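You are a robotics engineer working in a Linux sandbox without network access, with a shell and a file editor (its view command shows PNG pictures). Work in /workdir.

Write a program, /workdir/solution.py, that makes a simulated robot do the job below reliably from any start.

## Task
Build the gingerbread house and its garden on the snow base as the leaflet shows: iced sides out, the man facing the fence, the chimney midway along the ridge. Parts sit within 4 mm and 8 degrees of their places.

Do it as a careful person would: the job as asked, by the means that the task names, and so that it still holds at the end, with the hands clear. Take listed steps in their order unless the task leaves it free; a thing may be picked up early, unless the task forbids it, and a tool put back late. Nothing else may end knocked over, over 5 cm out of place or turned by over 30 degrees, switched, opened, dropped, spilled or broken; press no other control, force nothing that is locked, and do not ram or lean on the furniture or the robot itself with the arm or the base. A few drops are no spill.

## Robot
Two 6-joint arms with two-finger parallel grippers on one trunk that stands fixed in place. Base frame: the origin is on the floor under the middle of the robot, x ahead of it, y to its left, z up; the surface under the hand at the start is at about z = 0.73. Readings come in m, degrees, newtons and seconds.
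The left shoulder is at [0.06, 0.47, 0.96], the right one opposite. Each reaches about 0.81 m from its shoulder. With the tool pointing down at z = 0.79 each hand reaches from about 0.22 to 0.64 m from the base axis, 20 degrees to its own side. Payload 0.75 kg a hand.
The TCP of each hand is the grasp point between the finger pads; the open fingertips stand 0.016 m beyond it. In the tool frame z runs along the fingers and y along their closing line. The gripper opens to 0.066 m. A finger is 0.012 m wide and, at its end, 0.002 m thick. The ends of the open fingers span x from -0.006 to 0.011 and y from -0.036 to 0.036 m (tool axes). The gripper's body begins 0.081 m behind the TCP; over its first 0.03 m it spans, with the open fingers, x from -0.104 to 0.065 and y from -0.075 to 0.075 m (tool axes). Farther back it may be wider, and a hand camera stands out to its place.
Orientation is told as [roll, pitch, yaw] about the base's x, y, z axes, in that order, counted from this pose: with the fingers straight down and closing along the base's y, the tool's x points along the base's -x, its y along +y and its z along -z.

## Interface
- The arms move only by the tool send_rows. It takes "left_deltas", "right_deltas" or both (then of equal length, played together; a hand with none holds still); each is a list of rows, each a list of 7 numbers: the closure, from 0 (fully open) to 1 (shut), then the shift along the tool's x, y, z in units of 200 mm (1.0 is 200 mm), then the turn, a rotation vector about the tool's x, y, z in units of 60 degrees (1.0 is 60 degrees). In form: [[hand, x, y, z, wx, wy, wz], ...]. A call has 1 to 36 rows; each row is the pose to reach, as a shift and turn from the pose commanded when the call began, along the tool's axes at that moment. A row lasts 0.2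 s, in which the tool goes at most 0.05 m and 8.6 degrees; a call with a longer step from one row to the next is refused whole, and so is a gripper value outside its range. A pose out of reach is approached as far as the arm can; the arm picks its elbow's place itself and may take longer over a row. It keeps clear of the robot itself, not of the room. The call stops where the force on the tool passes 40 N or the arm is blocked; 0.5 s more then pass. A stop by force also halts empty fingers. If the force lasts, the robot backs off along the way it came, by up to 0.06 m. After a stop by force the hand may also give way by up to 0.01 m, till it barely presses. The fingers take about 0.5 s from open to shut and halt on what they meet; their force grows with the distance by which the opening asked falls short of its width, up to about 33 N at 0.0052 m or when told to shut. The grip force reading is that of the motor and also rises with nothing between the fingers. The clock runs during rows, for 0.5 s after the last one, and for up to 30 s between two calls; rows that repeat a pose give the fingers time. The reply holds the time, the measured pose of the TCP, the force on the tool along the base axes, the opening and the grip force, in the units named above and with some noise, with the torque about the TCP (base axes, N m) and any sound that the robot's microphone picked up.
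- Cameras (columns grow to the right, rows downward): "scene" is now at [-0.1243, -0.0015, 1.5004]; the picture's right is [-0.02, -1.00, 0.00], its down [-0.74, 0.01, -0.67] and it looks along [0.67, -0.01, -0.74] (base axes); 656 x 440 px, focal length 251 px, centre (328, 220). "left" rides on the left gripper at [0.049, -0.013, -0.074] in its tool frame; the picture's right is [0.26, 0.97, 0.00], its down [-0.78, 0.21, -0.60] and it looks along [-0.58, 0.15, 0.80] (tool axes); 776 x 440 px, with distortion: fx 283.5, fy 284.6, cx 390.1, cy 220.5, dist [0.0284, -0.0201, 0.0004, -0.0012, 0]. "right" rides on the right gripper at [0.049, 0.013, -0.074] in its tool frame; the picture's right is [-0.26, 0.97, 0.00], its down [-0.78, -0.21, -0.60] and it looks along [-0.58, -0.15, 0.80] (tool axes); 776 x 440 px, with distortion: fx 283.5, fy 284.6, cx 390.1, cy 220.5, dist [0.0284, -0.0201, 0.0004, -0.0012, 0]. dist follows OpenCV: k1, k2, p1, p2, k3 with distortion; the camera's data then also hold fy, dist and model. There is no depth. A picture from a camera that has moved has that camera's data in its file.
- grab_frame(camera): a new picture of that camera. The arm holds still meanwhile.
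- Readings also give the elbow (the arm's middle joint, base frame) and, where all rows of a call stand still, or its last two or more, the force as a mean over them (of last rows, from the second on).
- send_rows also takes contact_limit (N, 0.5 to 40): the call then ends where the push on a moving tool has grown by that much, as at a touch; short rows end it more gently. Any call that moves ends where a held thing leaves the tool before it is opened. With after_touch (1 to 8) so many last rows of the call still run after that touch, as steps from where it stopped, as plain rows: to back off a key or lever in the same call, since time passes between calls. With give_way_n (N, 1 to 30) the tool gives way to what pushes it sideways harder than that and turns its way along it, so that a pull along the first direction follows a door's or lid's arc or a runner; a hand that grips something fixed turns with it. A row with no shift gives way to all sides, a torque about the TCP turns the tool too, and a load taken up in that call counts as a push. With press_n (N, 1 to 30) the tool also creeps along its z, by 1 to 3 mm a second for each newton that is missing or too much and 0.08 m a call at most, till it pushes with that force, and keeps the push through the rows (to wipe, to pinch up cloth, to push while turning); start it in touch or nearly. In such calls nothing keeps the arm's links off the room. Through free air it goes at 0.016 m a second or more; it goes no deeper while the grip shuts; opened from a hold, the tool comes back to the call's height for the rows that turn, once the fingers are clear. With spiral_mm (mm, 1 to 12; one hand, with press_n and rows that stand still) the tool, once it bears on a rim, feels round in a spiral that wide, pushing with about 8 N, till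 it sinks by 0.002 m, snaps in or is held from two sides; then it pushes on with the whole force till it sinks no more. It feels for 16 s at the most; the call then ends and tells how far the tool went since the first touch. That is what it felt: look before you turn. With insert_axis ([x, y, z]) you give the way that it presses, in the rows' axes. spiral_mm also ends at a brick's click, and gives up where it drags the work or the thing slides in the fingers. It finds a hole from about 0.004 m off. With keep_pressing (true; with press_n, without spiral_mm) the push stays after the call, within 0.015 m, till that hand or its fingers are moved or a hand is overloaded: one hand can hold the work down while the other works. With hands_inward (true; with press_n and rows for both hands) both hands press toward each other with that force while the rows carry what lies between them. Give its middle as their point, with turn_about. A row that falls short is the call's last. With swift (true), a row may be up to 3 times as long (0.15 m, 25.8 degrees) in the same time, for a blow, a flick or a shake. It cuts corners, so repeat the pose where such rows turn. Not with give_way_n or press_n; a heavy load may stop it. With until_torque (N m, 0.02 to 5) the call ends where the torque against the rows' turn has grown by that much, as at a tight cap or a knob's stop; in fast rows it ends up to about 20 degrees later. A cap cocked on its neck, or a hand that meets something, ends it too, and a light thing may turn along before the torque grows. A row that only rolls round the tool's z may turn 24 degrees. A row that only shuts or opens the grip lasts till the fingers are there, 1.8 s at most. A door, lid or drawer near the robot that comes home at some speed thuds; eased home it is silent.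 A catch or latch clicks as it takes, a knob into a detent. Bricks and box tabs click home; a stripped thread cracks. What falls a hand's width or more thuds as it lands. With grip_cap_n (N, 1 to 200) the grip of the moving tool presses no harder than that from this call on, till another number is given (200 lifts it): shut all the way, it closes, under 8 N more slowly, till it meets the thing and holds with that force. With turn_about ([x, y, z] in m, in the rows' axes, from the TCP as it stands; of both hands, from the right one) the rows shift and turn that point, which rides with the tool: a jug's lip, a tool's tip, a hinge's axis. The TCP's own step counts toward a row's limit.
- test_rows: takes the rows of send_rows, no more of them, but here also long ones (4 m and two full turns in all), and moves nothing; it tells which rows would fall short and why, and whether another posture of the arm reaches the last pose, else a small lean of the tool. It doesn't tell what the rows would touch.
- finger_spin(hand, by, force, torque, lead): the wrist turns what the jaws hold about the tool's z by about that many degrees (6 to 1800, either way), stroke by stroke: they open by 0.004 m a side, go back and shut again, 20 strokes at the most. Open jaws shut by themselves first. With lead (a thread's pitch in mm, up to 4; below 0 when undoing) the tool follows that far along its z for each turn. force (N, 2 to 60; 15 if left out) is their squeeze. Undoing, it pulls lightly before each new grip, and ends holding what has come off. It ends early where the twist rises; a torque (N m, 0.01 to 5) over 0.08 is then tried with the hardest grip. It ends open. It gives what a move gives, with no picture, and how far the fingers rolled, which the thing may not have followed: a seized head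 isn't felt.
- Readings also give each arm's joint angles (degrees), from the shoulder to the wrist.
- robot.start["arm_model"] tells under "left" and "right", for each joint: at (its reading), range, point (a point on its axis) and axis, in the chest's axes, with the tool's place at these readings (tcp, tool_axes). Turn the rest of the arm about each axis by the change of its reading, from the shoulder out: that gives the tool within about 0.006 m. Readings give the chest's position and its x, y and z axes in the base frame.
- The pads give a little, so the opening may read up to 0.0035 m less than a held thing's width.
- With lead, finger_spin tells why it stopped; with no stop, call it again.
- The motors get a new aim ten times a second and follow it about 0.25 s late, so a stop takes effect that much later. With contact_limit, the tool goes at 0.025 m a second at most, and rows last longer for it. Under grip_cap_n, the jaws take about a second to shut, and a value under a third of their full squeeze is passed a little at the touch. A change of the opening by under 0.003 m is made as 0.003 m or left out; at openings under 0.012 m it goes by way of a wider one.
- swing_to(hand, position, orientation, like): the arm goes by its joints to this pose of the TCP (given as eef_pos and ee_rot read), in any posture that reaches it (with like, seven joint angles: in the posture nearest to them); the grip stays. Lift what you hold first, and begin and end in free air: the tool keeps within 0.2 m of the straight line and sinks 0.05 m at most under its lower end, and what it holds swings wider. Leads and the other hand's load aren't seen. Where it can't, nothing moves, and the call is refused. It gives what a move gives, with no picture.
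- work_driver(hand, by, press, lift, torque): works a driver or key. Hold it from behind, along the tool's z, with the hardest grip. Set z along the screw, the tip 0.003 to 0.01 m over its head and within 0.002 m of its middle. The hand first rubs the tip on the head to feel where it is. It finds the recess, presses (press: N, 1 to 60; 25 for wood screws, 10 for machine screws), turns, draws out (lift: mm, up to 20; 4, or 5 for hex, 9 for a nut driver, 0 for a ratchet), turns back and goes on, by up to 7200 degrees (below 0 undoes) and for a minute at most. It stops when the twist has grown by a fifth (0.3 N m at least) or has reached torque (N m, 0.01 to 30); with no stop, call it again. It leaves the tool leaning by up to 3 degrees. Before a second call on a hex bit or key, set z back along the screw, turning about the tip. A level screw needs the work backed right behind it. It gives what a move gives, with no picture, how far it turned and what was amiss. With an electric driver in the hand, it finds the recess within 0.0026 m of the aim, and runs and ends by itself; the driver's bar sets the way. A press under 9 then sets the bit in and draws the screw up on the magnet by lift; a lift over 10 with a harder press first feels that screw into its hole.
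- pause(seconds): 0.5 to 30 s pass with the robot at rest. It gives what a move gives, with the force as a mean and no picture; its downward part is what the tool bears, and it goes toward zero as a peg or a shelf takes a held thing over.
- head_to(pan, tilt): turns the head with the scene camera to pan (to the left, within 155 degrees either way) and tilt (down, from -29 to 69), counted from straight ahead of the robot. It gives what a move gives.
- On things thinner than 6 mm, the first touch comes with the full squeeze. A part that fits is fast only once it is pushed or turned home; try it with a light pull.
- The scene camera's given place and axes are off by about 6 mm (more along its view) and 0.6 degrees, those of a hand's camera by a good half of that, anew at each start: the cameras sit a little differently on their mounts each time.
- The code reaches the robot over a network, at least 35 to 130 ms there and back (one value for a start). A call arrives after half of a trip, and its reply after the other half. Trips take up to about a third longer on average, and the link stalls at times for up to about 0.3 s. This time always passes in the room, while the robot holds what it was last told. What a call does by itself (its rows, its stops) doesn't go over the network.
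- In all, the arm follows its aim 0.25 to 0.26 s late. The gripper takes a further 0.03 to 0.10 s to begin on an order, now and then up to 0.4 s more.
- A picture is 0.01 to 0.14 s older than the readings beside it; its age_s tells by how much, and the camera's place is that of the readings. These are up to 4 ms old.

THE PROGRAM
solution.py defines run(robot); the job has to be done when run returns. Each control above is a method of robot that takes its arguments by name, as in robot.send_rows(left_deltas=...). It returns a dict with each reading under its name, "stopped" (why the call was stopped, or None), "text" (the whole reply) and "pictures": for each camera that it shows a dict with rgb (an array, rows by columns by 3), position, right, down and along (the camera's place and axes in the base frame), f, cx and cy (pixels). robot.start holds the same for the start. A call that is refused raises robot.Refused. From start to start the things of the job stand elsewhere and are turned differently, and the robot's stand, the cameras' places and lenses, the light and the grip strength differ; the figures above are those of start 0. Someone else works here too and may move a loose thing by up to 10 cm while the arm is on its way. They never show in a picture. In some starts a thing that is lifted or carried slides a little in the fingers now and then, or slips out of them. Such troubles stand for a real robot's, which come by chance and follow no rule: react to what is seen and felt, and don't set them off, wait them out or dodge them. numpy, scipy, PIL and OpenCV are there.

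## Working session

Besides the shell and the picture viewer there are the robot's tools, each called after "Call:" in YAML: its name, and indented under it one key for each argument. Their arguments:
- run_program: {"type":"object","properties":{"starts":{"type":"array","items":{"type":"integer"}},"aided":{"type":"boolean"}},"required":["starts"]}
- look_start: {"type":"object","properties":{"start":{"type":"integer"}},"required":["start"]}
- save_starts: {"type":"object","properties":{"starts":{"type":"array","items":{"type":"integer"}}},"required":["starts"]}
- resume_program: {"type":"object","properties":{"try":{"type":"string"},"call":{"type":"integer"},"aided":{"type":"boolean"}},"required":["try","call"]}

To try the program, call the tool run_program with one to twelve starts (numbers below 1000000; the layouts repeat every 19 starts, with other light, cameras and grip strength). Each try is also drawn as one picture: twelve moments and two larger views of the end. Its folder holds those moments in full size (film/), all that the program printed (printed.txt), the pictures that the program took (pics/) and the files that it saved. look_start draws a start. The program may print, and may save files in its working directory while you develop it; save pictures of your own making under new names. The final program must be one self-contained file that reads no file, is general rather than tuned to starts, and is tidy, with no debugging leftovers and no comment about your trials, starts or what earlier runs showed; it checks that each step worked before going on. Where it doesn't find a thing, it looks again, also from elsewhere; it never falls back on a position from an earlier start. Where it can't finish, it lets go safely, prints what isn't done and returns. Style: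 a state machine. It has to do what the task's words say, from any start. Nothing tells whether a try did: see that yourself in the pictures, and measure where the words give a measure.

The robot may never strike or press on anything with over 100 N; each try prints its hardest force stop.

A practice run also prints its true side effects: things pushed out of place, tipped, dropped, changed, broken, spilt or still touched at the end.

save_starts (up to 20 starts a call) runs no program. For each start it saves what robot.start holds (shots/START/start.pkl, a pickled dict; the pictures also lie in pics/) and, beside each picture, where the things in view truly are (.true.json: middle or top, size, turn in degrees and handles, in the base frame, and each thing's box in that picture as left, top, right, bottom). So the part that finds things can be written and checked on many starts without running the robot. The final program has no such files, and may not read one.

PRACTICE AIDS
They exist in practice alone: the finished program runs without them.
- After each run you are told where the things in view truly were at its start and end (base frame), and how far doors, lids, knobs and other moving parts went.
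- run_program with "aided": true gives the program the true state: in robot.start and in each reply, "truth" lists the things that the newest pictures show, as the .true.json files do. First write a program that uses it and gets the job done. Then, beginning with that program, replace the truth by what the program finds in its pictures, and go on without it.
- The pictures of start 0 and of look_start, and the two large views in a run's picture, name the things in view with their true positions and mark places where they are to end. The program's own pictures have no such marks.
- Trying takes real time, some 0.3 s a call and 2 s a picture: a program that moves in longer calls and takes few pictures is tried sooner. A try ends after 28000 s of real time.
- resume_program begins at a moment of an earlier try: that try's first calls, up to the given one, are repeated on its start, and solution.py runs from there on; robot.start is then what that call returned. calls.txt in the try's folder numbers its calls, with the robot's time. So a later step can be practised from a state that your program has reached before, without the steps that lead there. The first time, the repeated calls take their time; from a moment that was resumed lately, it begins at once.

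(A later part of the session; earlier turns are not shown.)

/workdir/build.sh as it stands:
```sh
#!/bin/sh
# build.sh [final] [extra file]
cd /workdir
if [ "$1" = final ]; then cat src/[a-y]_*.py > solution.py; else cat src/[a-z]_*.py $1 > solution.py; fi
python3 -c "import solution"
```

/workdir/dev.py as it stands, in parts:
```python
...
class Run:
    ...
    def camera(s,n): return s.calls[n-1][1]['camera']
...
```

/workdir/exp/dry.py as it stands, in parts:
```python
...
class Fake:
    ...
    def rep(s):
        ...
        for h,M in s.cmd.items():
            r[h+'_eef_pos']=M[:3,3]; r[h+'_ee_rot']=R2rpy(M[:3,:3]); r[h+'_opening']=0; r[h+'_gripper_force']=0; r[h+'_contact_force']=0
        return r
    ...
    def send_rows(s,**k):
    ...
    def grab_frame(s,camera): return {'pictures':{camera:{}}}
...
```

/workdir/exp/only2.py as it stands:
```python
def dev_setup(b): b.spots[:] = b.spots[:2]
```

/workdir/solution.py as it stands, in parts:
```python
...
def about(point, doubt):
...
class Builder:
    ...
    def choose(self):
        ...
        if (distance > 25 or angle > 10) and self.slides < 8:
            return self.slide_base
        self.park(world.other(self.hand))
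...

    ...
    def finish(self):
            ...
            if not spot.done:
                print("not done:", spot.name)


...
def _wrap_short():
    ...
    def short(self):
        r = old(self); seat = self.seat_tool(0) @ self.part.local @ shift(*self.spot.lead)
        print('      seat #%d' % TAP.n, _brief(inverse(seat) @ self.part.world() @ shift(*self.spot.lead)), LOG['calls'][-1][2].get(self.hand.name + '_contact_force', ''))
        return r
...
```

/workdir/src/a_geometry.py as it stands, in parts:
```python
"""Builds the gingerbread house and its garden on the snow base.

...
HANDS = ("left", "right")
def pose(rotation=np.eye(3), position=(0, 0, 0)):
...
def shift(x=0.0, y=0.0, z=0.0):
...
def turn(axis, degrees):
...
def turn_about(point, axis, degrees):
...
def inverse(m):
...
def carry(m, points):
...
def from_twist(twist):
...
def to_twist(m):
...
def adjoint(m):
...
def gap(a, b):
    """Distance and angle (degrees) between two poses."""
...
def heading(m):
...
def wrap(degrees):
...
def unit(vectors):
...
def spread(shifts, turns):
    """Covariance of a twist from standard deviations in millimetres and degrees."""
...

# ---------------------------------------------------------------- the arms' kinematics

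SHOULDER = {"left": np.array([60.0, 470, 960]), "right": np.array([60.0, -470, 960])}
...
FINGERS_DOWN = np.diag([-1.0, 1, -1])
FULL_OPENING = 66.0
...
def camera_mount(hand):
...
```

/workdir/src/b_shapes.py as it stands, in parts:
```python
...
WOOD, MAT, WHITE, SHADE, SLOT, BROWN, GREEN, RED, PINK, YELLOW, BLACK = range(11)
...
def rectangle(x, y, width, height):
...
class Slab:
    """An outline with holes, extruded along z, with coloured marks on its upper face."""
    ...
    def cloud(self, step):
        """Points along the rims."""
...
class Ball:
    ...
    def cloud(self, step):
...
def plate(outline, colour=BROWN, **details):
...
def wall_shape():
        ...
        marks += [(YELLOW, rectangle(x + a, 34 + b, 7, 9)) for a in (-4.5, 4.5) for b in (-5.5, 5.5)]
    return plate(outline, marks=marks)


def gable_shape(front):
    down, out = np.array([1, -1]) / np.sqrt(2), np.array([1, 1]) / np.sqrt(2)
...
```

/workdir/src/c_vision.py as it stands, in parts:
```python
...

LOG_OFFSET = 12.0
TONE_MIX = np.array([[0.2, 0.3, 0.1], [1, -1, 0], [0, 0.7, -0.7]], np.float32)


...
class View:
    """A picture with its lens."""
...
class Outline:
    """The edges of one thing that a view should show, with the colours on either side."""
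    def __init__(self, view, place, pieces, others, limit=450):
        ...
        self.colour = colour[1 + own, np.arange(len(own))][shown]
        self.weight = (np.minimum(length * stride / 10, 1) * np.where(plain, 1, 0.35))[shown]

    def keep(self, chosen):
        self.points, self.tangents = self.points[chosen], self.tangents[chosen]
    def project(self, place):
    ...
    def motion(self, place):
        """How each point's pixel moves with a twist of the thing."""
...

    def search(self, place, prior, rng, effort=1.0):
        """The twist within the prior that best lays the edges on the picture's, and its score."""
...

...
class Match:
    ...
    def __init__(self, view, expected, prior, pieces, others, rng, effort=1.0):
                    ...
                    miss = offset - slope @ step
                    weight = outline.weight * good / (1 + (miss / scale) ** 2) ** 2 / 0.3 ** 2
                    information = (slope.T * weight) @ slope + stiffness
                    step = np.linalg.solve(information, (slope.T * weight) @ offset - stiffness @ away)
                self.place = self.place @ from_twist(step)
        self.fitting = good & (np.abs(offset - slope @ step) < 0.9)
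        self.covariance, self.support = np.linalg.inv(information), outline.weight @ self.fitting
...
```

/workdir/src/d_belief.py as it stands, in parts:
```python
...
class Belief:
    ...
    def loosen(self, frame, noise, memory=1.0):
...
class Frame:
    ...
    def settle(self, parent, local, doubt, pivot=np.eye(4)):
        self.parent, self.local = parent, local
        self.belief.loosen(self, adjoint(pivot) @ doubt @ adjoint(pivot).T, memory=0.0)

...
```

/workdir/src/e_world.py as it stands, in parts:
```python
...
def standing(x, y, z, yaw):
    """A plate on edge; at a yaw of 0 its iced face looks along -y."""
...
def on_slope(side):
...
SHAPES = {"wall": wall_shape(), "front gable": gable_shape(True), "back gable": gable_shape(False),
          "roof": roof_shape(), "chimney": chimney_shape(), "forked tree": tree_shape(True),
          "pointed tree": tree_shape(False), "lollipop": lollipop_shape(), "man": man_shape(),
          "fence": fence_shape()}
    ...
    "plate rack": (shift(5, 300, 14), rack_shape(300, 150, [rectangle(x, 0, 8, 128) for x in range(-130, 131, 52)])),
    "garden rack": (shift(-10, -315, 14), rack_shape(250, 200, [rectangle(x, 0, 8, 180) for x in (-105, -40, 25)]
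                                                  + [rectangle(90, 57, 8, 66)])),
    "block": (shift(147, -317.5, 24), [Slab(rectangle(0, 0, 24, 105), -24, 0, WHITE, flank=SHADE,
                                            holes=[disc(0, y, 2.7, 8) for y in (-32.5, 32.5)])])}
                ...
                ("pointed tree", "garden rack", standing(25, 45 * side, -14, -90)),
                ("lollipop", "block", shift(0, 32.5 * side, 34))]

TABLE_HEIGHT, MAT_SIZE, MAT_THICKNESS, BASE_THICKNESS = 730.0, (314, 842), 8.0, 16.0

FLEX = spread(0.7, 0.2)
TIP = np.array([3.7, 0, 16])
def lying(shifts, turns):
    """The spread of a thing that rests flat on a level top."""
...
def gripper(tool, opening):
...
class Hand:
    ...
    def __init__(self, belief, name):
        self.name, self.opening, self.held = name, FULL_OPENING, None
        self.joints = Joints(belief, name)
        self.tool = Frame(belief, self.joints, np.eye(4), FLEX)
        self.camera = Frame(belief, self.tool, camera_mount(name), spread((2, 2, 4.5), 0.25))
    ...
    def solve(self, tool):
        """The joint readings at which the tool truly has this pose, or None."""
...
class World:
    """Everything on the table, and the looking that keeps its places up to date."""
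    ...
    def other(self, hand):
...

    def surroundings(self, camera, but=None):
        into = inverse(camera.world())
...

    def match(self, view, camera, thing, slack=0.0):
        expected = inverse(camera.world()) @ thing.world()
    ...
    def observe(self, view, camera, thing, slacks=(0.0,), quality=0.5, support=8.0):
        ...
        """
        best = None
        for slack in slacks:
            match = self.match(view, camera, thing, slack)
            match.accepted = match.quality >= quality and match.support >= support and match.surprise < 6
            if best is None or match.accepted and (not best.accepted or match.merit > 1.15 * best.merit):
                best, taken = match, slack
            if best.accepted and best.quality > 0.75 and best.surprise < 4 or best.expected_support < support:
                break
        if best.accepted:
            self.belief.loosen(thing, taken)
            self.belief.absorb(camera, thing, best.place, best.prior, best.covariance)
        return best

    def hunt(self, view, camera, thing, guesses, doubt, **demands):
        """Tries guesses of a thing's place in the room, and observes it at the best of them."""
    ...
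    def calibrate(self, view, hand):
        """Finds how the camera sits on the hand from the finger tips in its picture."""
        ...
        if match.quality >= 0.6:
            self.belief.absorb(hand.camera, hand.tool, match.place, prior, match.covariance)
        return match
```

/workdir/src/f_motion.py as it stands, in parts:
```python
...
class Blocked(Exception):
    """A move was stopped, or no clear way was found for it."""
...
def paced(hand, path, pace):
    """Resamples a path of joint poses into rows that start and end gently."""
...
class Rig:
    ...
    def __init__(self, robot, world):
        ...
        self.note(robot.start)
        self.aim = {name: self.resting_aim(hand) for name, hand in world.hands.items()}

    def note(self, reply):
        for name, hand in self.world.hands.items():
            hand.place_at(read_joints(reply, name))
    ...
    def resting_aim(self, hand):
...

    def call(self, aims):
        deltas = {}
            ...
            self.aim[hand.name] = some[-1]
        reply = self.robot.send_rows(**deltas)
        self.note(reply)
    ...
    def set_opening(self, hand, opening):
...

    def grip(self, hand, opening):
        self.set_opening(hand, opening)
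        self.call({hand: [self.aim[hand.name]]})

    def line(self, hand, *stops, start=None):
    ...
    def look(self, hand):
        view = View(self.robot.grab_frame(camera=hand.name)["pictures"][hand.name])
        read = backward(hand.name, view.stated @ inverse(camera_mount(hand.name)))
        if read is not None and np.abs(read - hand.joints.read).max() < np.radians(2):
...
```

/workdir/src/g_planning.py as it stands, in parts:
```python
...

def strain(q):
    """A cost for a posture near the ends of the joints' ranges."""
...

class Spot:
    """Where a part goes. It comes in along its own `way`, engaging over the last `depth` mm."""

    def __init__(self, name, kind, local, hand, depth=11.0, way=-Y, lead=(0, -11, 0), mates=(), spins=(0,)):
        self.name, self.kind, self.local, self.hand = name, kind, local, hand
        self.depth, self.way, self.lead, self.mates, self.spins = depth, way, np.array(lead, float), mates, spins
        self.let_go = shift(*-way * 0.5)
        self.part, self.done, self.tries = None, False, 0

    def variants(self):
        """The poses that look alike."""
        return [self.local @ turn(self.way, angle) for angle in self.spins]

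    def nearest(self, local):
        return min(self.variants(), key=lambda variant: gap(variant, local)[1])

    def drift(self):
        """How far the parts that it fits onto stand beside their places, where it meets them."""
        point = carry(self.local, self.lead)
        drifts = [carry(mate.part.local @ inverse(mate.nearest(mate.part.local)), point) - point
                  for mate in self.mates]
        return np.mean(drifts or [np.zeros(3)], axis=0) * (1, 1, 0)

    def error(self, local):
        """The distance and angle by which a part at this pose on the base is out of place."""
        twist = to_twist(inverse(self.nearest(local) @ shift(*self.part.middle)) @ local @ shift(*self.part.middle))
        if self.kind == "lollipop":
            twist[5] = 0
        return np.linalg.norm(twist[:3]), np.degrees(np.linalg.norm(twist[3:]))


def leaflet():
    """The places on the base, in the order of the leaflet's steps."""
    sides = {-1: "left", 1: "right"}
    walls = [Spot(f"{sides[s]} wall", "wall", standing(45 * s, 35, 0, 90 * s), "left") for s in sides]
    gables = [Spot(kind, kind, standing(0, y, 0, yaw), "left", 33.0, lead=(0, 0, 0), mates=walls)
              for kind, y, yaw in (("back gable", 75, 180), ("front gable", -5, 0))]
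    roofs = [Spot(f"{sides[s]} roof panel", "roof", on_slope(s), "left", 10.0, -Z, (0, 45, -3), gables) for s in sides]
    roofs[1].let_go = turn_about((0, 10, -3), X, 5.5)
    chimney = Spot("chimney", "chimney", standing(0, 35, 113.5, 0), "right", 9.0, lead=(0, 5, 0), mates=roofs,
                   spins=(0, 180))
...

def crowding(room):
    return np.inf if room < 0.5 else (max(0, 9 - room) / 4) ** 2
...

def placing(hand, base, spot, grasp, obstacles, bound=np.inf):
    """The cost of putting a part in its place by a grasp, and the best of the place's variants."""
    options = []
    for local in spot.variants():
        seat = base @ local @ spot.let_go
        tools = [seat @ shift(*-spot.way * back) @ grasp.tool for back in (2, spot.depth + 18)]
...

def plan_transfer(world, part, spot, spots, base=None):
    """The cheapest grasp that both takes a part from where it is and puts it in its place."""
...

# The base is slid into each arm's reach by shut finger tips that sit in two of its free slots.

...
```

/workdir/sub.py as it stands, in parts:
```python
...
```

View /workdir/tmp/a.png

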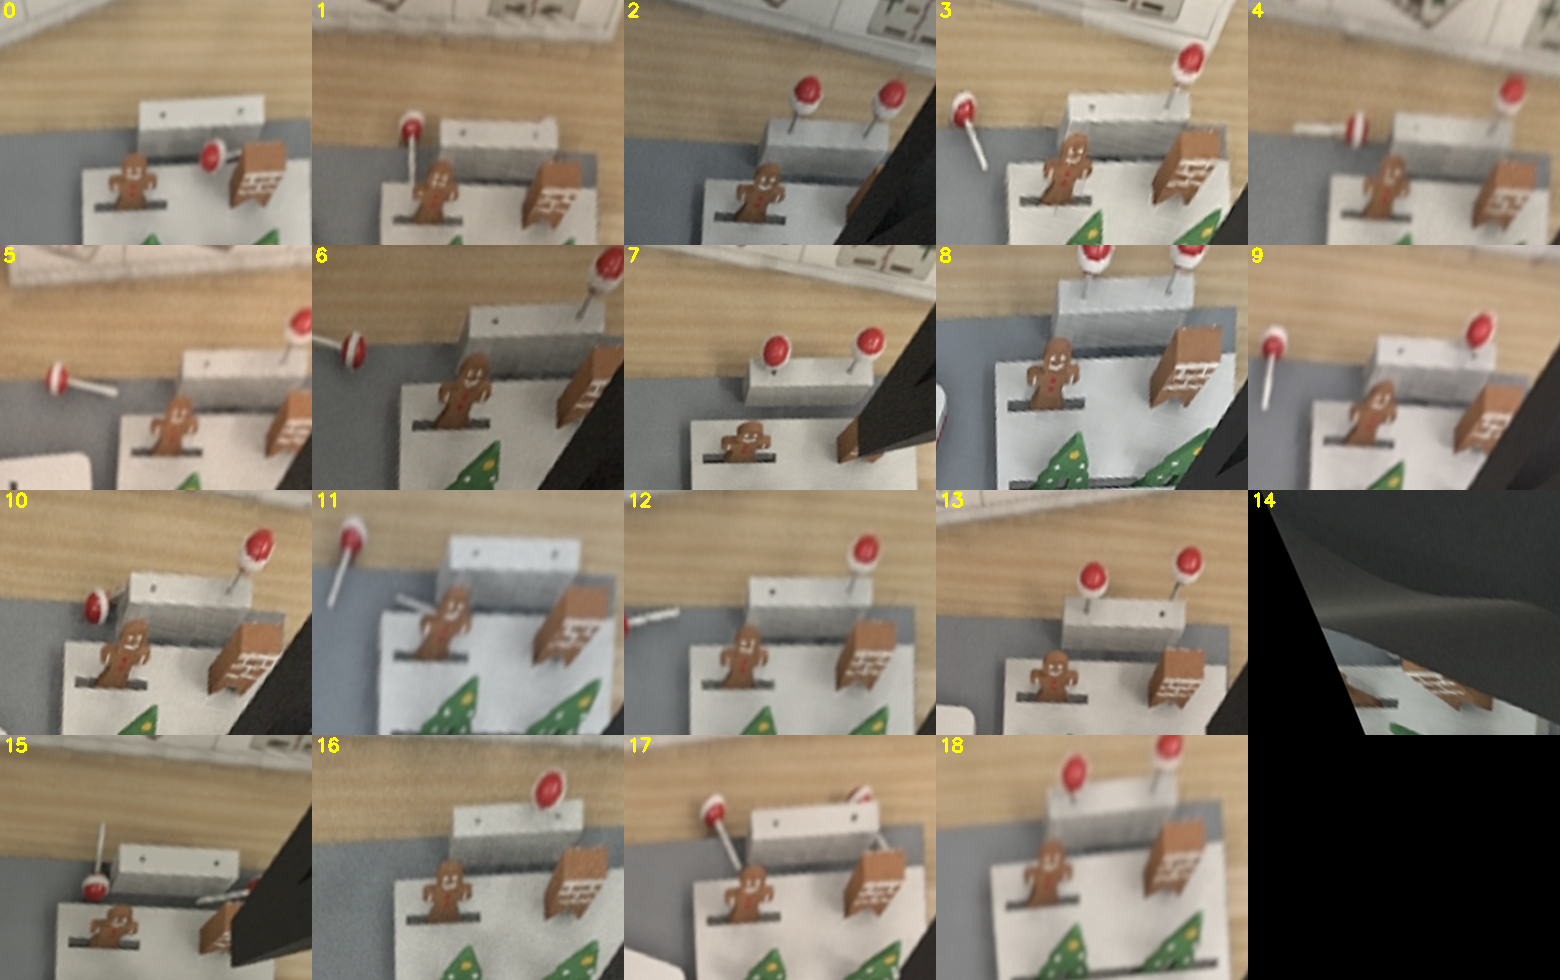

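```bash
cd /workdir && cat > /tmp/edit1.py <<'EOF'
import sys; sys.path.insert(0,'/workdir')
from sub import *
# ---- shapes
sub('b_shapes.py','    return plate(outline, marks=marks)\n\n\ndef roof_shape','    return plate(outline, marks=marks, both_faces=not front)\n\n\ndef roof_shape')
sub('d_belief.py','''"garden rack": (shift(-10, -315, 14)''','''"garden rack": (shift(-11, -313, 14)''')
sub('d_belief.py','''"block": (shift(147, -317.5, 24), [Slab(rectangle(0, 0, 24, 105), -24, 0, WHITE, flank=SHADE,''','''"block": (shift(145, -315.5, 30), [Slab(rectangle(0, 0, 24, 105), -30, 0, WHITE, flank=SHADE,''')
sub('d_belief.py','shift(0, 32.5 * side, 34))','shift(0, 32.5 * side, 28))')
# ---- vision
sub('c_vision.py','''        self.weight = (np.minimum(length * stride / 10, 1) * np.where(plain, 1, 0.35))[shown]
''','''        self.weight = (np.minimum(length * stride / 10, 1) * np.where(plain, 1, 0.35))[shown]
        self.noise = np.hypot(EDGE_NOISE, SHAPE_NOISE * view.focal[0] / carry(place, self.points)[:, 2])
''')
sub('c_vision.py','LOG_OFFSET = 12.0\n','LOG_OFFSET = 12.0\nEDGE_NOISE, SHAPE_NOISE = 0.3, 0.2  # pixels and millimetres\n')
sub('c_vision.py','''    def search(self, place''','''    def information(self, place):
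        """What seeing all these edges would tell about the thing's twist."""
        slope = np.einsum("pi,pij->pj", self.project(place)[1], self.motion(place))
        return (slope.T * self.weight / self.noise ** 2) @ slope

    def search(self, place''')
sub('c_vision.py','''                    weight = outline.weight * good / (1 + (miss / scale) ** 2) ** 2 / 0.3 ** 2
''','''                    trust = 1 / (1 + miss ** 2 / (scale ** 2 + outline.noise ** 2)) ** 2
                    weight = outline.weight * good * trust / outline.noise ** 2
''')
sub('c_vision.py','(np.abs(offset - slope @ step) < 0.9)','(np.abs(offset - slope @ step) < 0.5 + 1.2 * outline.noise)')
# ---- world
sub('e_world.py','FLEX = spread(0.7, 0.2)','FLEX = spread(1.0, 0.35)')
sub('e_world.py','self.name, self.opening, self.held = name, FULL_OPENING, None','self.name, self.opening, self.held, self.view = name, FULL_OPENING, None, None')
between('e_world.py','    def surroundings(','    def match(','''    def solids(self, but=None):
        solids = [(thing.world(), thing.pieces) for thing in self.things if thing is not but and thing.located]
        return solids + [solid for hand in self.hands.values() for solid in gripper(hand.tool.world(), hand.opening)]

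    def surroundings(self, camera, but=None):
        into = inverse(camera.world())
        return [(into @ place, pieces) for place, pieces in self.solids(but)]

''')
between('e_world.py','        best = None\n','        if best.accepted:\n','''        best = None
        for slack in slacks:
            match = self.match(view, camera, thing, slack)
            match.accepted = match.quality >= quality and match.support >= support and match.surprise < 6
            if best is not None:
                match.accepted &= match.quality >= 0.55 and match.merit > 1.15 * best.merit * best.accepted + 0.3
                match.accepted &= match.support >= 1.5 * support
            if best is None or match.accepted:
                best, taken = match, slack
            if best.accepted and best.quality > 0.7 and best.surprise < 4 or best.expected_support < support:
                break
''')
# ---- motion
sub('f_motion.py','''        self.aim = {name: self.resting_aim(hand) for name, hand in world.hands.items()}
''','''        self.aim = {name: self.resting_aim(hand) for name, hand in world.hands.items()}
        for name, hand in world.hands.items():
            self.look(hand)
''')
sub('f_motion.py','def call(self, aims):','def call(self, aims, **options):')
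sub('f_motion.py','self.robot.send_rows(**deltas)','self.robot.send_rows(**deltas, **options)')
sub('f_motion.py','''    def grip(self, hand, opening):
        self.set_opening(hand, opening)
        self.call({hand: [self.aim[hand.name]]})
''','''    def grip(self, hand, opening, **options):
        self.set_opening(hand, opening)
        self.call({hand: [self.aim[hand.name]]}, **options)
''')
sub('f_motion.py','''        view = View(self.robot.grab_frame(camera=hand.name)["pictures"][hand.name])
''','''        view = hand.view = View(self.robot.grab_frame(camera=hand.name)["pictures"][hand.name])
''')
# ---- planning
sub('g_planning.py','''def strain(q):''','''def gazing(hand, point, azimuth, elevation, distance, overhand=False):
    """A pose whose camera sees a point past the finger tips, from under the hand or over it."""
    eye = camera_mount(hand.name)[:3, 3]
    sight = unit(TIP - eye)
    slant = np.degrees(np.arctan2(-sight[0], sight[2])) * (1 if overhand else -1)
    tool = turn(Z, azimuth) @ turn(Y, elevation - 90 - slant) @ turn(Z, 180 * overhand) @ pose(FINGERS_DOWN)
    return shift(*point) @ tool @ shift(*-eye - distance * sight)


def strain(q):''')
between('g_planning.py','class Spot:','def crowding(','''class Spot:
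    """Where a part goes and how it is held on its way there.

    It comes in along its own `way` from `hover` mm off, and its point `lead` engages over the last
    `depth` mm. The finger tips hold it `grip` mm above its foot.
    """

    def __init__(self, name, kind, local, hand, grip, depth=11.0, hover=28.0, way=-Y, lead=(0, -11, 0), mates=(),
                 spins=(0,)):
        self.name, self.kind, self.local, self.hand, self.grip = name, kind, local, hand, grip
        self.depth, self.hover, self.way, self.lead = depth, hover, way, np.array(lead, float)
        self.mates, self.spins, self.let_go = mates, spins, np.eye(4)
        self.part, self.done, self.tries = None, False, 0

    def variants(self):
        """The poses that look alike."""
        return [self.local @ turn(self.way, angle) for angle in self.spins]

    def nearest(self, local):
        return min(self.variants(), key=lambda variant: gap(variant, local)[1])

    def drift(self):
        """How far the parts that it fits onto stand beside their places, where it meets them."""
        point = carry(self.local, self.lead)
        drifts = [carry(mate.part.local @ inverse(mate.nearest(mate.part.local)), point) - point
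                  for mate in self.mates]
        return np.mean(drifts or [np.zeros(3)], axis=0) * (1, 1, 0)

    def error(self, local):
        """The distance and angle by which a part at this pose on the base is out of place."""
        twist = to_twist(inverse(self.nearest(local) @ shift(*self.part.middle)) @ local @ shift(*self.part.middle))
        if self.kind == "lollipop":
            twist[5] = 0
        return np.linalg.norm(twist[:3]), np.degrees(np.linalg.norm(twist[3:]))


def leaflet():
    """The places on the base, in the order of the leaflet's steps."""
    sides, both_ways = {-1: "left", 1: "right"}, (0, 180)
    walls = [Spot(f"{sides[s]} wall", "wall", standing(45 * s, 35, 0, 90 * s), "left", 44) for s in sides]
    gables = [Spot(kind, kind, standing(0, y, 0, yaw), "left", 92, 33.0, 76.0, lead=(0, 16, 0), mates=walls, spins=spins)
              for kind, y, yaw, spins in (("back gable", 75, 180, (0,)), ("front gable", -5, 0, (0,)))]
    roofs = [Spot(f"{sides[s]} roof panel", "roof", on_slope(s), "left", grip, 10.0, way=-Z, lead=(0, 45, -3), mates=gables)
             for s, grip in zip(sides, (74, 80))]
    roofs[1].let_go = turn_about((0, 10, -3), X, 6.5)
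    chimney = Spot("chimney", "chimney", standing(0, 35, 113.5, 0), "right", 23, 9.0, lead=(0, 5, 0), mates=roofs,
                   spins=both_ways)
    forks = [Spot(f"{sides[s]} forked tree half", "forked tree", standing(102 * s, -40, 0, 0), "right", 16, spins=both_ways)
             for s in sides]
    points = [Spot(f"{sides[s]} pointed tree half", "pointed tree", standing(102 * s, -40, 0, 90), "right", 51, 28.0, 64.0,
                   lead=(0, 14, 0), mates=[fork], spins=both_ways) for s, fork in zip(sides, forks)]
    for spot in points:
        spot.let_go = shift(y=8)
    sweets = [Spot(f"{sides[s]} lollipop", "lollipop", shift(108 * s, 70, 46), "right", 0, 12.0, way=-Z, lead=(0, 0, -58),
                   spins=range(0, 360, 15)) for s in sides]
    man = Spot("man", "man", standing(-36, -52, 0, 0), "right", 33)
    fences = [Spot(f"{sides[s]} fence", "fence", standing(56 * s, -95, 0, 0), "right", 13) for s in sides]
    return walls + gables + roofs + [chimney] + forks + points + sweets + [man] + fences


class Grasp:
    """The tool's pose in a part's frame, and the part's width between the fingers."""

    def __init__(self, tool, width, cost):
        self.tool, self.width, self.cost = tool, width, cost


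def grasps(spot):
    """The ways to hold a part so that it can be put in this place."""
    if spot.kind == "lollipop":
        return [Grasp(turn(Z, twirl) @ turn(X, 180) @ turn(Y, -tilt) @ shift(-TIP[0], 0, -10), 22.0, (tilt / 45) ** 2)
                for twirl in range(0, 360, 15) for tilt in range(0, 81, 10)]
    found = []
    for facing in (0, 90, 180, 270) if spot.kind == "chimney" else (0, 180):
        width = (32.0 if facing % 180 else 24.0) if spot.kind == "chimney" else 6.0
        for tilt in range(-40, 41, 5):
            tool = shift(y=spot.grip) @ turn(X, 90) @ turn(Z, facing) @ turn(Y, -tilt) @ shift(*-TIP)
            found.append(Grasp(tool, width, (tilt / (32 if tilt > 0 else 20)) ** 2))
    return found


''')
between('g_planning.py','def plan_transfer(','# The base is slid','''def plan_transfer(world, part, spot, spots):
    """The cheapest grasp that both takes a part from where it is and puts it in its place."""
    hand, around_part = world.hands[spot.hand], Obstacles(scenery(world, [part] + partners(spot, spots)))
    best = (np.inf, None, None)
    for grasp in sorted(grasps(spot), key=lambda grasp: grasp.cost):
        cost = grasp.cost + (picking(hand, part, grasp, around_part)[1] if grasp.cost < best[0] else np.inf)
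        if cost < best[0]:
            more, variant = placing(hand, world.base.world(), spot, grasp, around_part, best[0] - cost)
            best = (cost + more, grasp, variant) if cost + more < best[0] else best
    return best


def plan_watch(world, worker, part, place, tools):
    """Where the idle hand's camera best adds to what the worker's tells of a part at a place.

    The worker takes these tool poses, and holds the part at that place in the first of them.
    """
    watcher = world.other(worker)
    working = [solid for tool in tools for solid in gripper(tool, 20.0)]
    near_worker, near_things = Obstacles(working), Obstacles(scenery(world))
    fixed = [(thing.world(), thing.pieces) for thing in world.things if thing.located and thing is not part]
    fixed += gripper(tools[0], 6.0)

    def information(hand, tool, more=()):
        into = inverse(tool @ hand.camera.local)
        others = [(into @ where, pieces) for where, pieces in [*fixed, *more]]
        return Outline(hand.view, into @ place, part.pieces, others, limit=80).information(into @ place)

    known = information(worker, tools[0]) / 4 + np.linalg.inv(about(part.middle, spread(3, 5)))
    levers = np.array([adjoint(shift(*-corner))[:3] for corner in part.hull.corners])
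    point, options = carry(place, part.middle) - 12 * Z, []
    for tool in [watcher.tool.world()] + [gazing(watcher, point, azimuth, elevation, distance) for distance in (170, 220)
                                          for azimuth in range(0, 360, 20) for elevation in (27, 42)]:
        cost = strain(watcher.solve(tool)) / 2 + 0.7 * bool(options)
        if cost < np.inf:
            hulls = gripper(tool, FULL_OPENING)
            cost += crowding((near_worker.clearance(hulls, 60) - 25) / 3) + crowding(near_things.clearance(hulls, 30) - 15)
        if cost < 6:
            doubt = np.linalg.inv(known + information(watcher, tool, hulls))
            cost += 2 * np.log(np.einsum("pij,jk,pik->p", levers, doubt, levers).mean())
        else:
            cost += 20
        options.append((cost, len(options), tool))
    return min(options)[2]


''')
sub('a_geometry.py','''# ---------------------------------------------------------------- the arms' kinematics''','''def about(place, doubt):
    """A twist's covariance that is given about a point or in a frame, in the outer frame."""
    change = adjoint(shift(*place) if np.ndim(place) == 1 else place)
    return change @ doubt @ change.T


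# ---------------------------------------------------------------- the arms' kinematics''')
sub('d_belief.py','adjoint(pivot) @ doubt @ adjoint(pivot).T','about(pivot, doubt)')
EOF
python3 /tmp/edit1.py && cat > src/h_builder.py <<'EOF'
# ---------------------------------------------------------------- the state machine

PARKED = {name: shift(250, side * 520, 1050) @ pose(FINGERS_DOWN) for name, side in zip(HANDS, (1, -1))}
RESTING = (lying(0.3, 0.1), lying(6, 3), lying(30, 10))
STANDING = (spread(0.2, 0.3), spread(3, 5))
SLIDING = [spread((s, 0.1, s), (s, 2 * s, s / 2)) for s in (0.25, 2.5)] + [spread((7, 0.1, 7), (3, 15, 1.5))]
GRIP_FORCE = {"wall": 20, "front gable": 20, "back gable": 20, "roof": 20, "lollipop": 12}
LIGHT_GRIP_FORCE = 15


def shake(count, degrees):
    """A small circling of the wrist over some rows, which dies away at the end."""
    phase = np.arange(count) * 2 * np.pi / 4.5
    size = np.radians(degrees) * np.clip((count - 1 - np.arange(count)) / 2, 0, 1)
    return np.outer(size * np.cos(phase), np.eye(6)[3]) + np.outer(size * np.sin(phase), np.eye(6)[4])


class Builder:
    """Each state is a method that does one step, checks it and returns the next state."""

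    def __init__(self, robot):
        self.world, self.spots = World(), leaflet()
        self.rig = Rig(robot, self.world)
        self.spot = self.hand = self.part = self.grasp = self.variant = None
        self.slides = self.mishaps = self.jams = 0

    def run(self, state):
        while state:
            try:
                state = state()
            except Blocked as trouble:
                print("blocked:", trouble)
                state = self.back_off
            except Dropped:
                state = self.dropped

    # ---- helpers

    def travel(self, hand, goal, opening=None):
        path = route(self.rig, hand, goal, opening)
        self.rig.play({hand: paced(hand.name, path, 22.0 if hand.held else 35.0)})

    def park(self, hand):
        if gap(hand.tool.world(), PARKED[hand.name])[0] > 60:
            self.travel(hand, PARKED[hand.name])

    def study(self, hand, *things):
        """Takes a picture with a hand's camera; tells whether it shows the last of the things."""
        view, world = self.rig.look(hand), self.world
        if not hand.held and hand.opening > 60 and hand.calibrations < 3:
            hand.calibrations += world.calibrate(view, hand)
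        for thing in things:
            if thing is self.hand_load():
                slacks = [about(inverse(thing.local) @ shift(*TIP), slack) for slack in SLIDING]
            else:
                slacks = STANDING if thing in world.parts else RESTING
            match = world.observe(view, hand.camera, thing, slacks, quality=0.4, support=5.0)
        return match.accepted

    def hand_load(self):
        return self.hand and self.hand.held

    def overlook(self, hand, thing, height=130.0, swivel=0.0, point=(0, 0, 0)):
        point = carry(thing.world(), point)
        point -= 45 * unit((point - SHOULDER[hand.name]) * (1, 1, 0))
        self.rig.set_opening(hand, FULL_OPENING)
        self.travel(hand, above(hand, point, height, swivel), FULL_OPENING)
        return self.study(hand, thing)

    def grip_tool(self, back=0.0):
        """The tool's pose for gripping the part, or so far back from it."""
        tool = self.part.world() @ self.grasp.tool
        tool = leaned(self.hand, tool, carry(tool, TIP), 10.0, 38.0)[0] @ shift(z=-back)
        return leaned(self.hand, tool, tool[:3, 3], elbow=28.0)[0]

    def grip_depth(self):
        """How far the fingers reach over the part."""
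        return TIP[2] - carry(inverse(self.grasp.tool), self.part.hull.corners)[:, 2].min()

    def seat(self, back=0.0):
        """The part's pose so far back from where it is to be let go."""
        place = self.world.base.world() @ shift(*self.spot.drift()) @ self.variant
        return place @ shift(*-self.spot.way * back) @ self.spot.let_go

    def seat_tool(self, back):
        tool = self.seat(back) @ inverse(self.part.local)
        return leaned(self.hand, tool, carry(self.seat(back), self.spot.lead), elbow=24.0)[0]

    def short_of_seat(self):
        """How far the held part's lead is from its seat: along its way in, and across it."""
        miss = carry(inverse(self.seat()) @ self.part.world(), self.spot.lead) - self.spot.lead
        return -miss @ self.spot.way, np.linalg.norm(np.cross(miss, self.spot.way))

    def study_seat(self):
        """Looks at the part and its place with both hands' cameras; tells whether one sees the part."""
        things = [self.world.base, *[mate.part for mate in self.spot.mates], self.part]
        return any([self.study(hand, *things) for hand in (self.world.other(self.hand), self.hand)])

    # ---- states

    def survey(self):
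        """Finds the mat, the racks and the base, and calibrates both arms on them."""
        world, rig = self.world, self.rig
        rig.play({hand: paced(name, [hand.joints.read, hand.solve(PARKED[name])], 40.0)
                  for name, hand in world.hands.items()})
        view, world.base.located = rig.look_around(), False
        for thing in (world.mat, *world.racks.values()):
            world.observe(view, world.scene, thing, quality=0.3)
        guesses = [world.mat.world() @ shift(z=BASE_THICKNESS) @ turn(Z, yaw) for yaw in range(0, 360, 20)]
        if not world.hunt(view, world.scene, world.base, guesses, lying(45, 7)):
            return self.finish
        for hand, rack in zip(world.hands.values(), world.racks.values()):
            self.overlook(hand, rack, 200.0)
            self.overlook(hand, world.base, 150.0, 35.0)
            self.overlook(hand, world.base, 110.0, -35.0)
            self.park(hand)
        return self.choose

    def choose(self):
        """Takes up the leaflet's next step, with the part and the grasp that suit it best."""
        world = self.world
        self.spot = next((spot for spot in self.spots if not spot.done and spot.tries < 3
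                          and all(mate.done for mate in spot.mates)), None)
        if self.spot is None:
            return self.finish
        self.hand = world.hands[self.spot.hand]
        distance, angle = gap(world.base.world(), stage(world, self.spot.hand))
        if (distance > 25 or angle > 10) and self.slides < 8:
            return self.slide_base
        used = [spot.part for spot in self.spots if spot.done]
        parts = [part for part in world.parts if part.name == self.spot.kind and part not in used and part.located]
        parts = [part for part in parts if part.parent is world.base] or parts
        plans = [(*plan_transfer(world, part, self.spot, self.spots), part) for part in parts]
        cost, self.grasp, self.variant, self.part = min(plans, key=lambda plan: plan[0], default=(np.inf, None, None, None))
        self.spot.part = self.part
        self.spot.tries += 1
        return self.choose if cost == np.inf else self.post

    def slide_base(self):
        """Turns and shifts the base toward where the hand that builds next can reach all places."""
        world, rig = self.world, self.rig
        self.slides += 1
        path, pins = plan_slide(world, stage(world, self.spot.hand), self.spots)
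        for pin in pins:
            self.park(pin.hand)
        for pin in pins:
            rig.set_opening(pin.hand, 0.0)
            for height in (45, 16):
                self.travel(pin.hand, shift(z=height) @ pin.tool(world.base.world()))
                self.study(pin.hand, world.base)
            over = shift(z=10) @ pin.tool(world.base.world())
            rig.settle(pin.hand, over, TIP, (2, 1, 3))
            rig.glide(pin.hand, shift(z=-13) @ over, pace=4.0, free=False)
        path = [world.base.world() @ inverse(path[0]) @ base for base in path]
        rig.play({pin.hand: [pin.hand.solve(shift(z=-2.5) @ pin.tool(base)) for base in path] for pin in pins}, False)
        world.base.settle(world.mat, inverse(world.mat.world()) @ path[-1], lying(8, 4))
        rig.play({pin.hand: paced(pin.hand.name, rig.line(pin.hand, shift(z=35) @ pin.hand.tool.world()), 8.0)
                  for pin in pins})
        for pin in pins:
            self.study(pin.hand, world.base)
        for pin in pins:
            self.park(pin.hand)
        return self.choose

    def post(self):
        """Sends the working hand to the part, and the other one to where it can watch the place."""
        hand, watcher, spot = self.hand, self.world.other(self.hand), self.spot
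        self.rig.set_opening(hand, self.grasp.width + 16)
        self.travel(hand, self.grip_tool(self.grip_depth() + 45), self.grasp.width + 16)
        tools = [self.seat(back) @ self.grasp.tool for back in (spot.depth + 6, 0, spot.hover + 40)]
        tools.append(tools[1] @ shift(z=-self.grip_depth() - 20))
        vantage = plan_watch(self.world, hand, self.part, self.seat(spot.depth + 6), tools)
        self.rig.set_opening(watcher, FULL_OPENING)
        if gap(vantage, watcher.tool.world())[0] > 1:
            self.travel(watcher, vantage, FULL_OPENING)
        self.study(watcher, self.world.base, *[mate.part for mate in spot.mates])
        return self.approach

    def approach(self):
        """Looks at the part from above and from just over it."""
        hand, part = self.hand, self.part
        seen = self.study(hand, part.parent, part)
        self.travel(hand, self.grip_tool(self.grip_depth() + 8), self.grasp.width + 16)
        if self.study(hand, part.parent, part):
            return self.grip
        part.located = False
        return self.choose

    def grip(self):
        """Closes on the part, lifts it clear and sees how it sits between the fingers."""
        hand, part, rig = self.hand, self.part, self.rig
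        tool = self.grip_tool()
        rig.glide(hand, tool @ shift(z=-6), pace=8.0)
        rig.glide(hand, tool, pace=4.0)
        rig.settle(hand, tool, TIP, (1.5, 1.2, 1.5), 2)
        rig.grip(hand, 0.0, grip_cap_n=GRIP_FORCE.get(part.name, LIGHT_GRIP_FORCE))
        if not max(2.5, self.grasp.width - 7) < hand.opening < self.grasp.width + 5:
            rig.grip(hand, self.grasp.width + 16)
            rig.glide(hand, self.grip_tool(self.grip_depth() + 20), pace=8.0)
            return self.choose
        planned = self.grasp.tool @ shift(*TIP)
        actual = to_twist(inverse(planned) @ inverse(part.world()) @ hand.tool.world() @ shift(*TIP))
        actual *= (1, 0, 1, 1, 1, 1) if part.name == "lollipop" else (1, 0, 1, 0, 1, 0)
        held = planned @ from_twist(actual)
        out = -part.world()[:3, :3] @ self.spot.way if part.parent is self.world.base else Z
        part.settle(hand.tool, shift(*TIP) @ inverse(held), spread((1.2, 0.3, 1.2), (2, 2, 1)), held)
        hand.held = part
        rig.glide(hand, shift(*out * (38 if part.name == "lollipop" else 22)) @ hand.tool.world(), pace=6.0)
        self.study(hand, part)
        self.jams = 0
        return self.bring

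    def bring(self):
        """Carries the part to over its place."""
        hand, spot, world = self.hand, self.spot, self.world
        held = Grasp(inverse(self.part.local), self.grasp.width, 0.0)
        obstacles = Obstacles(scenery(world, [self.part] + partners(spot, self.spots)))
        if placing(hand, world.base.world(), spot, held, obstacles, only=self.variant)[0] == np.inf:
            self.variant = placing(hand, world.base.world(), spot, held, obstacles)[1]
        if self.variant is None:
            raise Blocked("cannot place")
        self.travel(hand, self.seat_tool(spot.hover))
        self.study_seat()
        return self.align

    def align(self):
        """Lines the part up by eye, just short of where it engages."""
        hand, spot, rig = self.hand, self.spot, self.rig
        if spot.hover > spot.depth + 25 and not self.jams:
            rig.glide(hand, self.seat_tool(spot.hover - 5), pace=5.0)
        rig.glide(hand, self.seat_tool(spot.depth + 6), pace=5.0)
        self.study_seat()
        for back in (3, 2.5, 2):
            rig.glide(hand, self.seat_tool(spot.depth + back), pace=3.0)
            if self.short_of_seat()[1] < 0.8:
                break
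        return self.insert

    def insert(self):
        """Eases the part home in short pushes with a slight shake, and sees whether it is home."""
        hand, spot, rig = self.hand, self.spot, self.rig
        stalls, left = 0, self.short_of_seat()[0]
        while left > 0.7 and stalls < 2:
            entering = left > spot.depth - 4 or stalls
            path = paced(hand.name, rig.line(hand, self.seat_tool(max(left - 8, -1.5))), 1.0 if entering else 2.5)
            path += path[-1:] * 6 * stalls
            rig.play({hand: path}, False, shake(len(path), (0.3 + 0.15 * (self.jams + stalls)) * bool(entering)))
            before, left = left, self.short_of_seat()[0]
            stalls = stalls + 1 if left > before - 3 else 0
        self.world.belief.loosen(self.world.base, lying(0.7, 0.3))
        self.study_seat()
        self.jams += 1
        left = self.short_of_seat()[0]
        if left < 2.5 or self.jams > 4:
            return self.release
        return self.insert if left < spot.depth - 4 and self.jams % 2 else self.align

    def release(self):
        """Opens the fingers a little and draws them off the part."""
        hand, part, rig = self.hand, self.part, self.rig
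        obstacles = Obstacles(scenery(self.world, [part]))
        opening = next((self.grasp.width + more for more in (14, 11)
                        if obstacles.clearance(gripper(hand.tool.world(), self.grasp.width + more)) > 2),
                       self.grasp.width + 7)
        hand.held = None
        part.settle(self.world.base, shift(*self.spot.drift()) @ self.variant, spread(1.2, 2.5), shift(*self.spot.lead))
        rig.grip(hand, opening)
        tool = hand.tool.world() @ shift(z=-self.grip_depth() - 15)
        rig.glide(hand, leaned(hand, tool, tool[:3, 3], elbow=26.0)[0], pace=6.0)
        return self.inspect

    def inspect(self):
        """Checks that the part sits as the leaflet shows."""
        self.part.located = self.study_seat()
        distance, angle = self.spot.error(self.part.local)
        self.spot.done = self.part.located and distance < 3.5 and angle < 6.5
        return self.choose

    def dropped(self):
        part, self.hand.held = self.hand.held, None
        part.located = False
        self.rig.grip(self.hand, FULL_OPENING)
        self.study(self.hand, self.world.base)
        self.rig.look_around()
        return self.choose

    def back_off(self):
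        self.mishaps += 1
        if self.mishaps > 3 or self.hand_load():
            return None
        for hand in self.world.hands.values():
            tool = shift(z=40) @ hand.tool.world()
            self.rig.glide(hand, leaned(hand, tool, tool[:3, 3], elbow=26.0)[0])
            self.park(hand)
        return self.choose

    def finish(self):
        for hand in self.world.hands.values():
            self.park(hand)
        for spot in self.spots:
            if not spot.done:
                print("not done:", spot.name)


def run(robot):
    builder = Builder(robot)
    builder.run(builder.survey)


EOF
python3 - <<'EOF'
import sys; sys.path.insert(0,'/workdir')
from sub import *
sub('e_world.py','''self.held, self.view = name, FULL_OPENING, None, None
''','''self.held = name, FULL_OPENING, None
        self.view, self.calibrations = None, 0
''')
sub('e_world.py','''match.covariance)
        return match
''','''match.covariance)
        return match.quality >= 0.6
''')
sub('g_planning.py','def placing(hand, base, spot, grasp, obstacles, bound=np.inf):','def placing(hand, base, spot, grasp, obstacles, bound=np.inf, only=None):')
sub('g_planning.py','    for local in spot.variants():\n        seat = base','    for local in spot.variants() if only is None else [only]:\n        seat = base')
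EOF
cat > src/z_dev.py <<'EOF'
# ================================================================ development recorder
import pickle, time, traceback, sys, builtins
np.set_printoptions(precision=1, suppress=True, linewidth=200)
LOG = dict(calls=[], obs=[], states=[], frames=[])
TRUTH = {}
NOTES = []
_T0 = time.time()
_out = None


def print(*a, **k):
    global _out
    if _out is None: _out = open('trace.txt', 'w')
    builtins.print(*a, file=_out, flush=True)
    if a and str(a[0]).startswith(('blocked', 'not done')): NOTES.append('%s %s' % (TAP.n, ' '.join(map(str, a))[:60]))


class Tap:
    def __init__(s, robot):
        s.robot, s.start, s.Refused, s.n, s.t = robot, robot.start, robot.Refused, 0, 0
        LOG['start'] = s.strip(robot.start)

    def strip(s, r):
        r = dict(r)
        if r.get('pictures'): r['pictures'] = {c: {k: v for k, v in p.items() if k != 'rgb'} for c, p in r['pictures'].items()}
        return r

    def __getattr__(s, name):
        if name.startswith('__'): raise AttributeError(name)
        def f(**kw):
            r = getattr(s.robot, name)(**kw); s.n += 1; s.t = r.get('t', s.t)
            LOG['calls'].append((name, kw, s.strip(r)))
            if r.get('truth'): TRUTH['now'] = r['truth']
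            if r.get('stopped'): print('   STOP', s.n, r['stopped']); NOTES.append('%d STOP %s' % (s.n, r['stopped'][15:70]))
            for l in r.get('text', '').split('\n'):
                if 'heard' in l: print('   TEXT', s.n, l); NOTES.append('%d %s' % (s.n, l[:30]))
            return r
        return f


def _brief(M): return np.r_[M[:3, 3], np.degrees(to_twist(M)[3:])]


def _true_error(spot, truth):
    """True offset of the part nearest to a spot, in the base's frame: x y z, yaw, tilt."""
    b = [t for t in truth if t['name'] == 'snow base']
    if not b: return None
    B = shift(*np.array(b[0]['centre']) * 1000 + (0, 0, 8)) @ turn(Z, b[0]['yaw'])
    key = {'wall': 'side wall', 'man': 'gingerbread man'}.get(spot.kind, spot.kind)
    pts = np.vstack([p.cloud(5.0) for p in SHAPES[spot.kind]]); want = carry(spot.local, (pts.min(0) + pts.max(0)) / 2)
    c = [(np.linalg.norm(d), d, t) for t in truth if key in t['name'] for d in [carry(inverse(B), np.array(t['centre']) * 1000) - want]]
    if not c: return None
    n, d, t = min(c, key=lambda e: e[0])
    return np.r_[d, wrap(2 * (t['yaw'] - b[0]['yaw'] - heading(spot.local))) / 2 * (spot.kind != 'lollipop'), t['tilt']]


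def _wrap_observe():
    old = World.observe
    def observe(self, view, camera, thing, *a, **k):
        before = inverse(camera.world()) @ thing.world()
        m = old(self, view, camera, thing, *a, **k)
        d = _brief(inverse(before @ shift(*thing.middle)) @ m.place @ shift(*thing.middle))
        who = next((n[0] for n, h in self.hands.items() if h.camera is camera), 's')
        print('      #%d%s %s %s q%.2f s%.0f/%.0f z%.1f' % (TAP.n, who, thing.name, 'ok' if m.accepted else 'NO', m.quality, m.support, m.expected_support, m.surprise), d)
        px = m.outline.project(m.place)[0] if len(m.outline.points) else np.zeros((0, 2))
        LOG['obs'].append(dict(n=TAP.n, name=thing.name, px=px.astype(np.float32), fit=getattr(m, 'fitting', None), place=m.place, before=before, ok=m.accepted, q=m.quality, prior=m.prior,
                               cam=camera.world(), held=thing.parent in [h.tool for h in self.hands.values()], parent=getattr(thing.parent, 'name', None),
                               others=[(t.name, inverse(camera.world()) @ t.world()) for t in self.things if t is not thing and t.located],
                               hands=[(inverse(camera.world()) @ h.tool.world(), h.opening) for h in self.hands.values()]))
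        return m
    World.observe = observe


def _snapshot(b):
    return pickle.dumps((b.world, b.spots, {k: v for k, v in b.__dict__.items() if k not in ('rig', 'world', 'spots')}, {k: v for k, v in b.rig.__dict__.items() if k != 'robot'}))


def _wrap_state(name):
    old = getattr(Builder, name)
    def state(self, *a):
        print('%s [%s] call %d t=%.0f real=%.0f cpu=%.0f' % (name.upper(), self.spot and self.spot.name, TAP.n, TAP.t, time.time() - _T0, time.process_time()))
        LOG['states'].append((name, self.spot and self.spot.name, TAP.n))
        r = old(self, *a)
        if name == 'choose' and self.grasp is not None: print('    grasp', _brief(self.grasp.tool), round(self.grasp.cost, 1))
        if name in ('grip', 'bring', 'align', 'insert') and self.hand.held: print('    held', _brief(inverse(self.grasp.tool @ shift(*TIP)) @ inverse(self.part.local) @ shift(*TIP)), round(self.hand.opening, 1))
        if name == 'inspect' and self.part.parent is self.world.base:
            mine = carry(self.part.local, self.part.middle) - carry(self.spot.nearest(self.part.local), self.part.middle)
            print('    RESULT', self.spot.name, self.spot.done, 'jams', self.jams, np.array(self.spot.error(self.part.local)), mine, 'true', _true_error(self.spot, TRUTH.get('now', [])))
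            if not self.spot.done or self.jams > 1: NOTES.append('%d %s jams%d%s' % (TAP.n, self.spot.name, self.jams, '' if self.spot.done else ' BAD'))
        if name in ('survey', 'slide_base'): print('    base', _brief(self.world.base.world()), [np.degrees(h.joints.offset) for h in self.world.hands.values()], [(t['centre'], t['yaw']) for t in TRUTH.get('now', []) if 'base' in t['name']][:1])
        return r
    state.__name__ = name
    setattr(Builder, name, state)


def _wrap_short():
    old = Builder.short_of_seat
    def short(self):
        r = old(self); seat = self.seat() @ shift(*self.spot.lead)
        print('      seat #%d' % TAP.n, _brief(inverse(seat) @ self.part.world() @ shift(*self.spot.lead)), LOG['calls'][-1][2].get(self.hand.name + '_contact_force', ''))
        return r
    Builder.short_of_seat = short


def run(robot):
    global TAP
    TAP = Tap(robot); _wrap_observe(); _wrap_short()
    src = Builder.__dict__
    names = list(src)
    for name in names[names.index('survey'):]:
        if callable(src[name]) and not name.startswith('_'): _wrap_state(name)
    b = Builder(TAP)
    try:
        b.run(globals().get('dev_setup', lambda b: None)(b) or b.survey)
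    except Exception:
        print(traceback.format_exc()); NOTES.append(traceback.format_exc()[-300:])
    finally:
        try:
            TAP.grab_frame(camera='scene')
            errs = {s.name: _true_error(s, TRUTH.get('now', [])) for s in b.spots}
            for k, e in errs.items(): print('FINAL', k, e)
            bad = [k for k, e in errs.items() if e is not None and (np.linalg.norm(e[:3]) > 4 or abs(e[3]) > 8 or abs(e[4] - 45 * ('roof' in k)) > 8)]
        except Exception: bad = ['?']
        pickle.dump(LOG, open('log.pkl', 'wb'))
        builtins.print('NOTES', '; '.join(NOTES)[:900]); builtins.print('OFF', bad, 'calls', TAP.n, 't', TAP.t, 'real %.0f cpu %.0f' % (time.time() - _T0, time.process_time()))
EOF
./build.sh && cat exp/dry.py | cut -c1-220
```

```text
import numpy as np
src=open('/workdir/solution.py').read(); exec(src)
class Fake:
    start={}; 
    def __init__(s): s.cmd={}
    def rep(s):
        r={'stopped':None}
        for h,M in s.cmd.items():
            r[h+'_eef_pos']=M[:3,3]; r[h+'_ee_rot']=R2rpy(M[:3,:3]); r[h+'_opening']=0; r[h+'_gripper_force']=0; r[h+'_contact_force']=0
        return r
    def swing_to(s,hand,position,orientation): s.cmd[hand]=P(position,orientation); return s.rep()
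    def send_rows(s,**k):
        for h in ('left','right'):
            if h+'_deltas' in k:
                c=s.cmd[h]; prev=c
                for r in k[h+'_deltas']:
                    M=c@T(Rot.from_rotvec(np.array(r[4:])*np.radians(60)).as_matrix(),np.array(r[1:4])*.2); D=inv(prev)@M; prev=M
                    if np.linalg.norm(D[:3,3])>.05 or np.degrees(Rot.from_matrix(D[:3,:3]).magnitude())>8.6: print('STEP',h,np.linalg.norm(D[:3,3]),np.degrees(Rot.from_matrix(D[:3,:3]).magnitude()))
                s.cmd[h]=M; q=ik(h,M)
                if q is None or abs(np.degrees(q[5]))>172 or not 8<np.degrees(q[4])<125 or abs(np.degrees(q[3]))>170: print('RANGE',h,M[:3,3],None if q is None else np.degrees(q).round())
        return s.rep()
    def grab_frame(s,camera): return {'pictures':{camera:{}}}
import os; os.chdir('/workdir/tmp'); run(Fake())Traceback (most recent call last):
  File "/tmp/edit1.py", line 5, in <module>
    sub('d_belief.py','''"garden rack": (shift(-10, -315, 14)''','''"garden rack": (shift(-11, -313, 14)''')
    ~~~^^^^^^^^^^^^^^^^^^^^^^^^^^^^^^^^^^^^^^^^^^^^^^^^^^^^^^^^^^^^^^^^^^^^^^^^^^^^^^^^^^^^^^^^^^^^^^^^^^^^^
  File "/workdir/sub.py", line 2, in sub
    f='/workdir/src/'+f; s=open(f).read(); assert s.count(a)==1,(f,a,s.count(a)); open(f,'w').write(s.replace(a,b))
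                                                  ^^^^^^^^^^^^^
AssertionError: ('/workdir/src/d_belief.py', '"garden rack": (shift(-10, -315, 14)', 0)
Traceback (most recent call last):
  File "<stdin>", line 3, in <module>
  File "/workdir/sub.py", line 2, in sub
    f='/workdir/src/'+f; s=open(f).read(); assert s.count(a)==1,(f,a,s.count(a)); open(f,'w').write(s.replace(a,b))
                                                  ^^^^^^^^^^^^^
AssertionError: ('/workdir/src/e_world.py', 'self.held, self.view = name, FULL_OPENING, None, None\n', 0)
```

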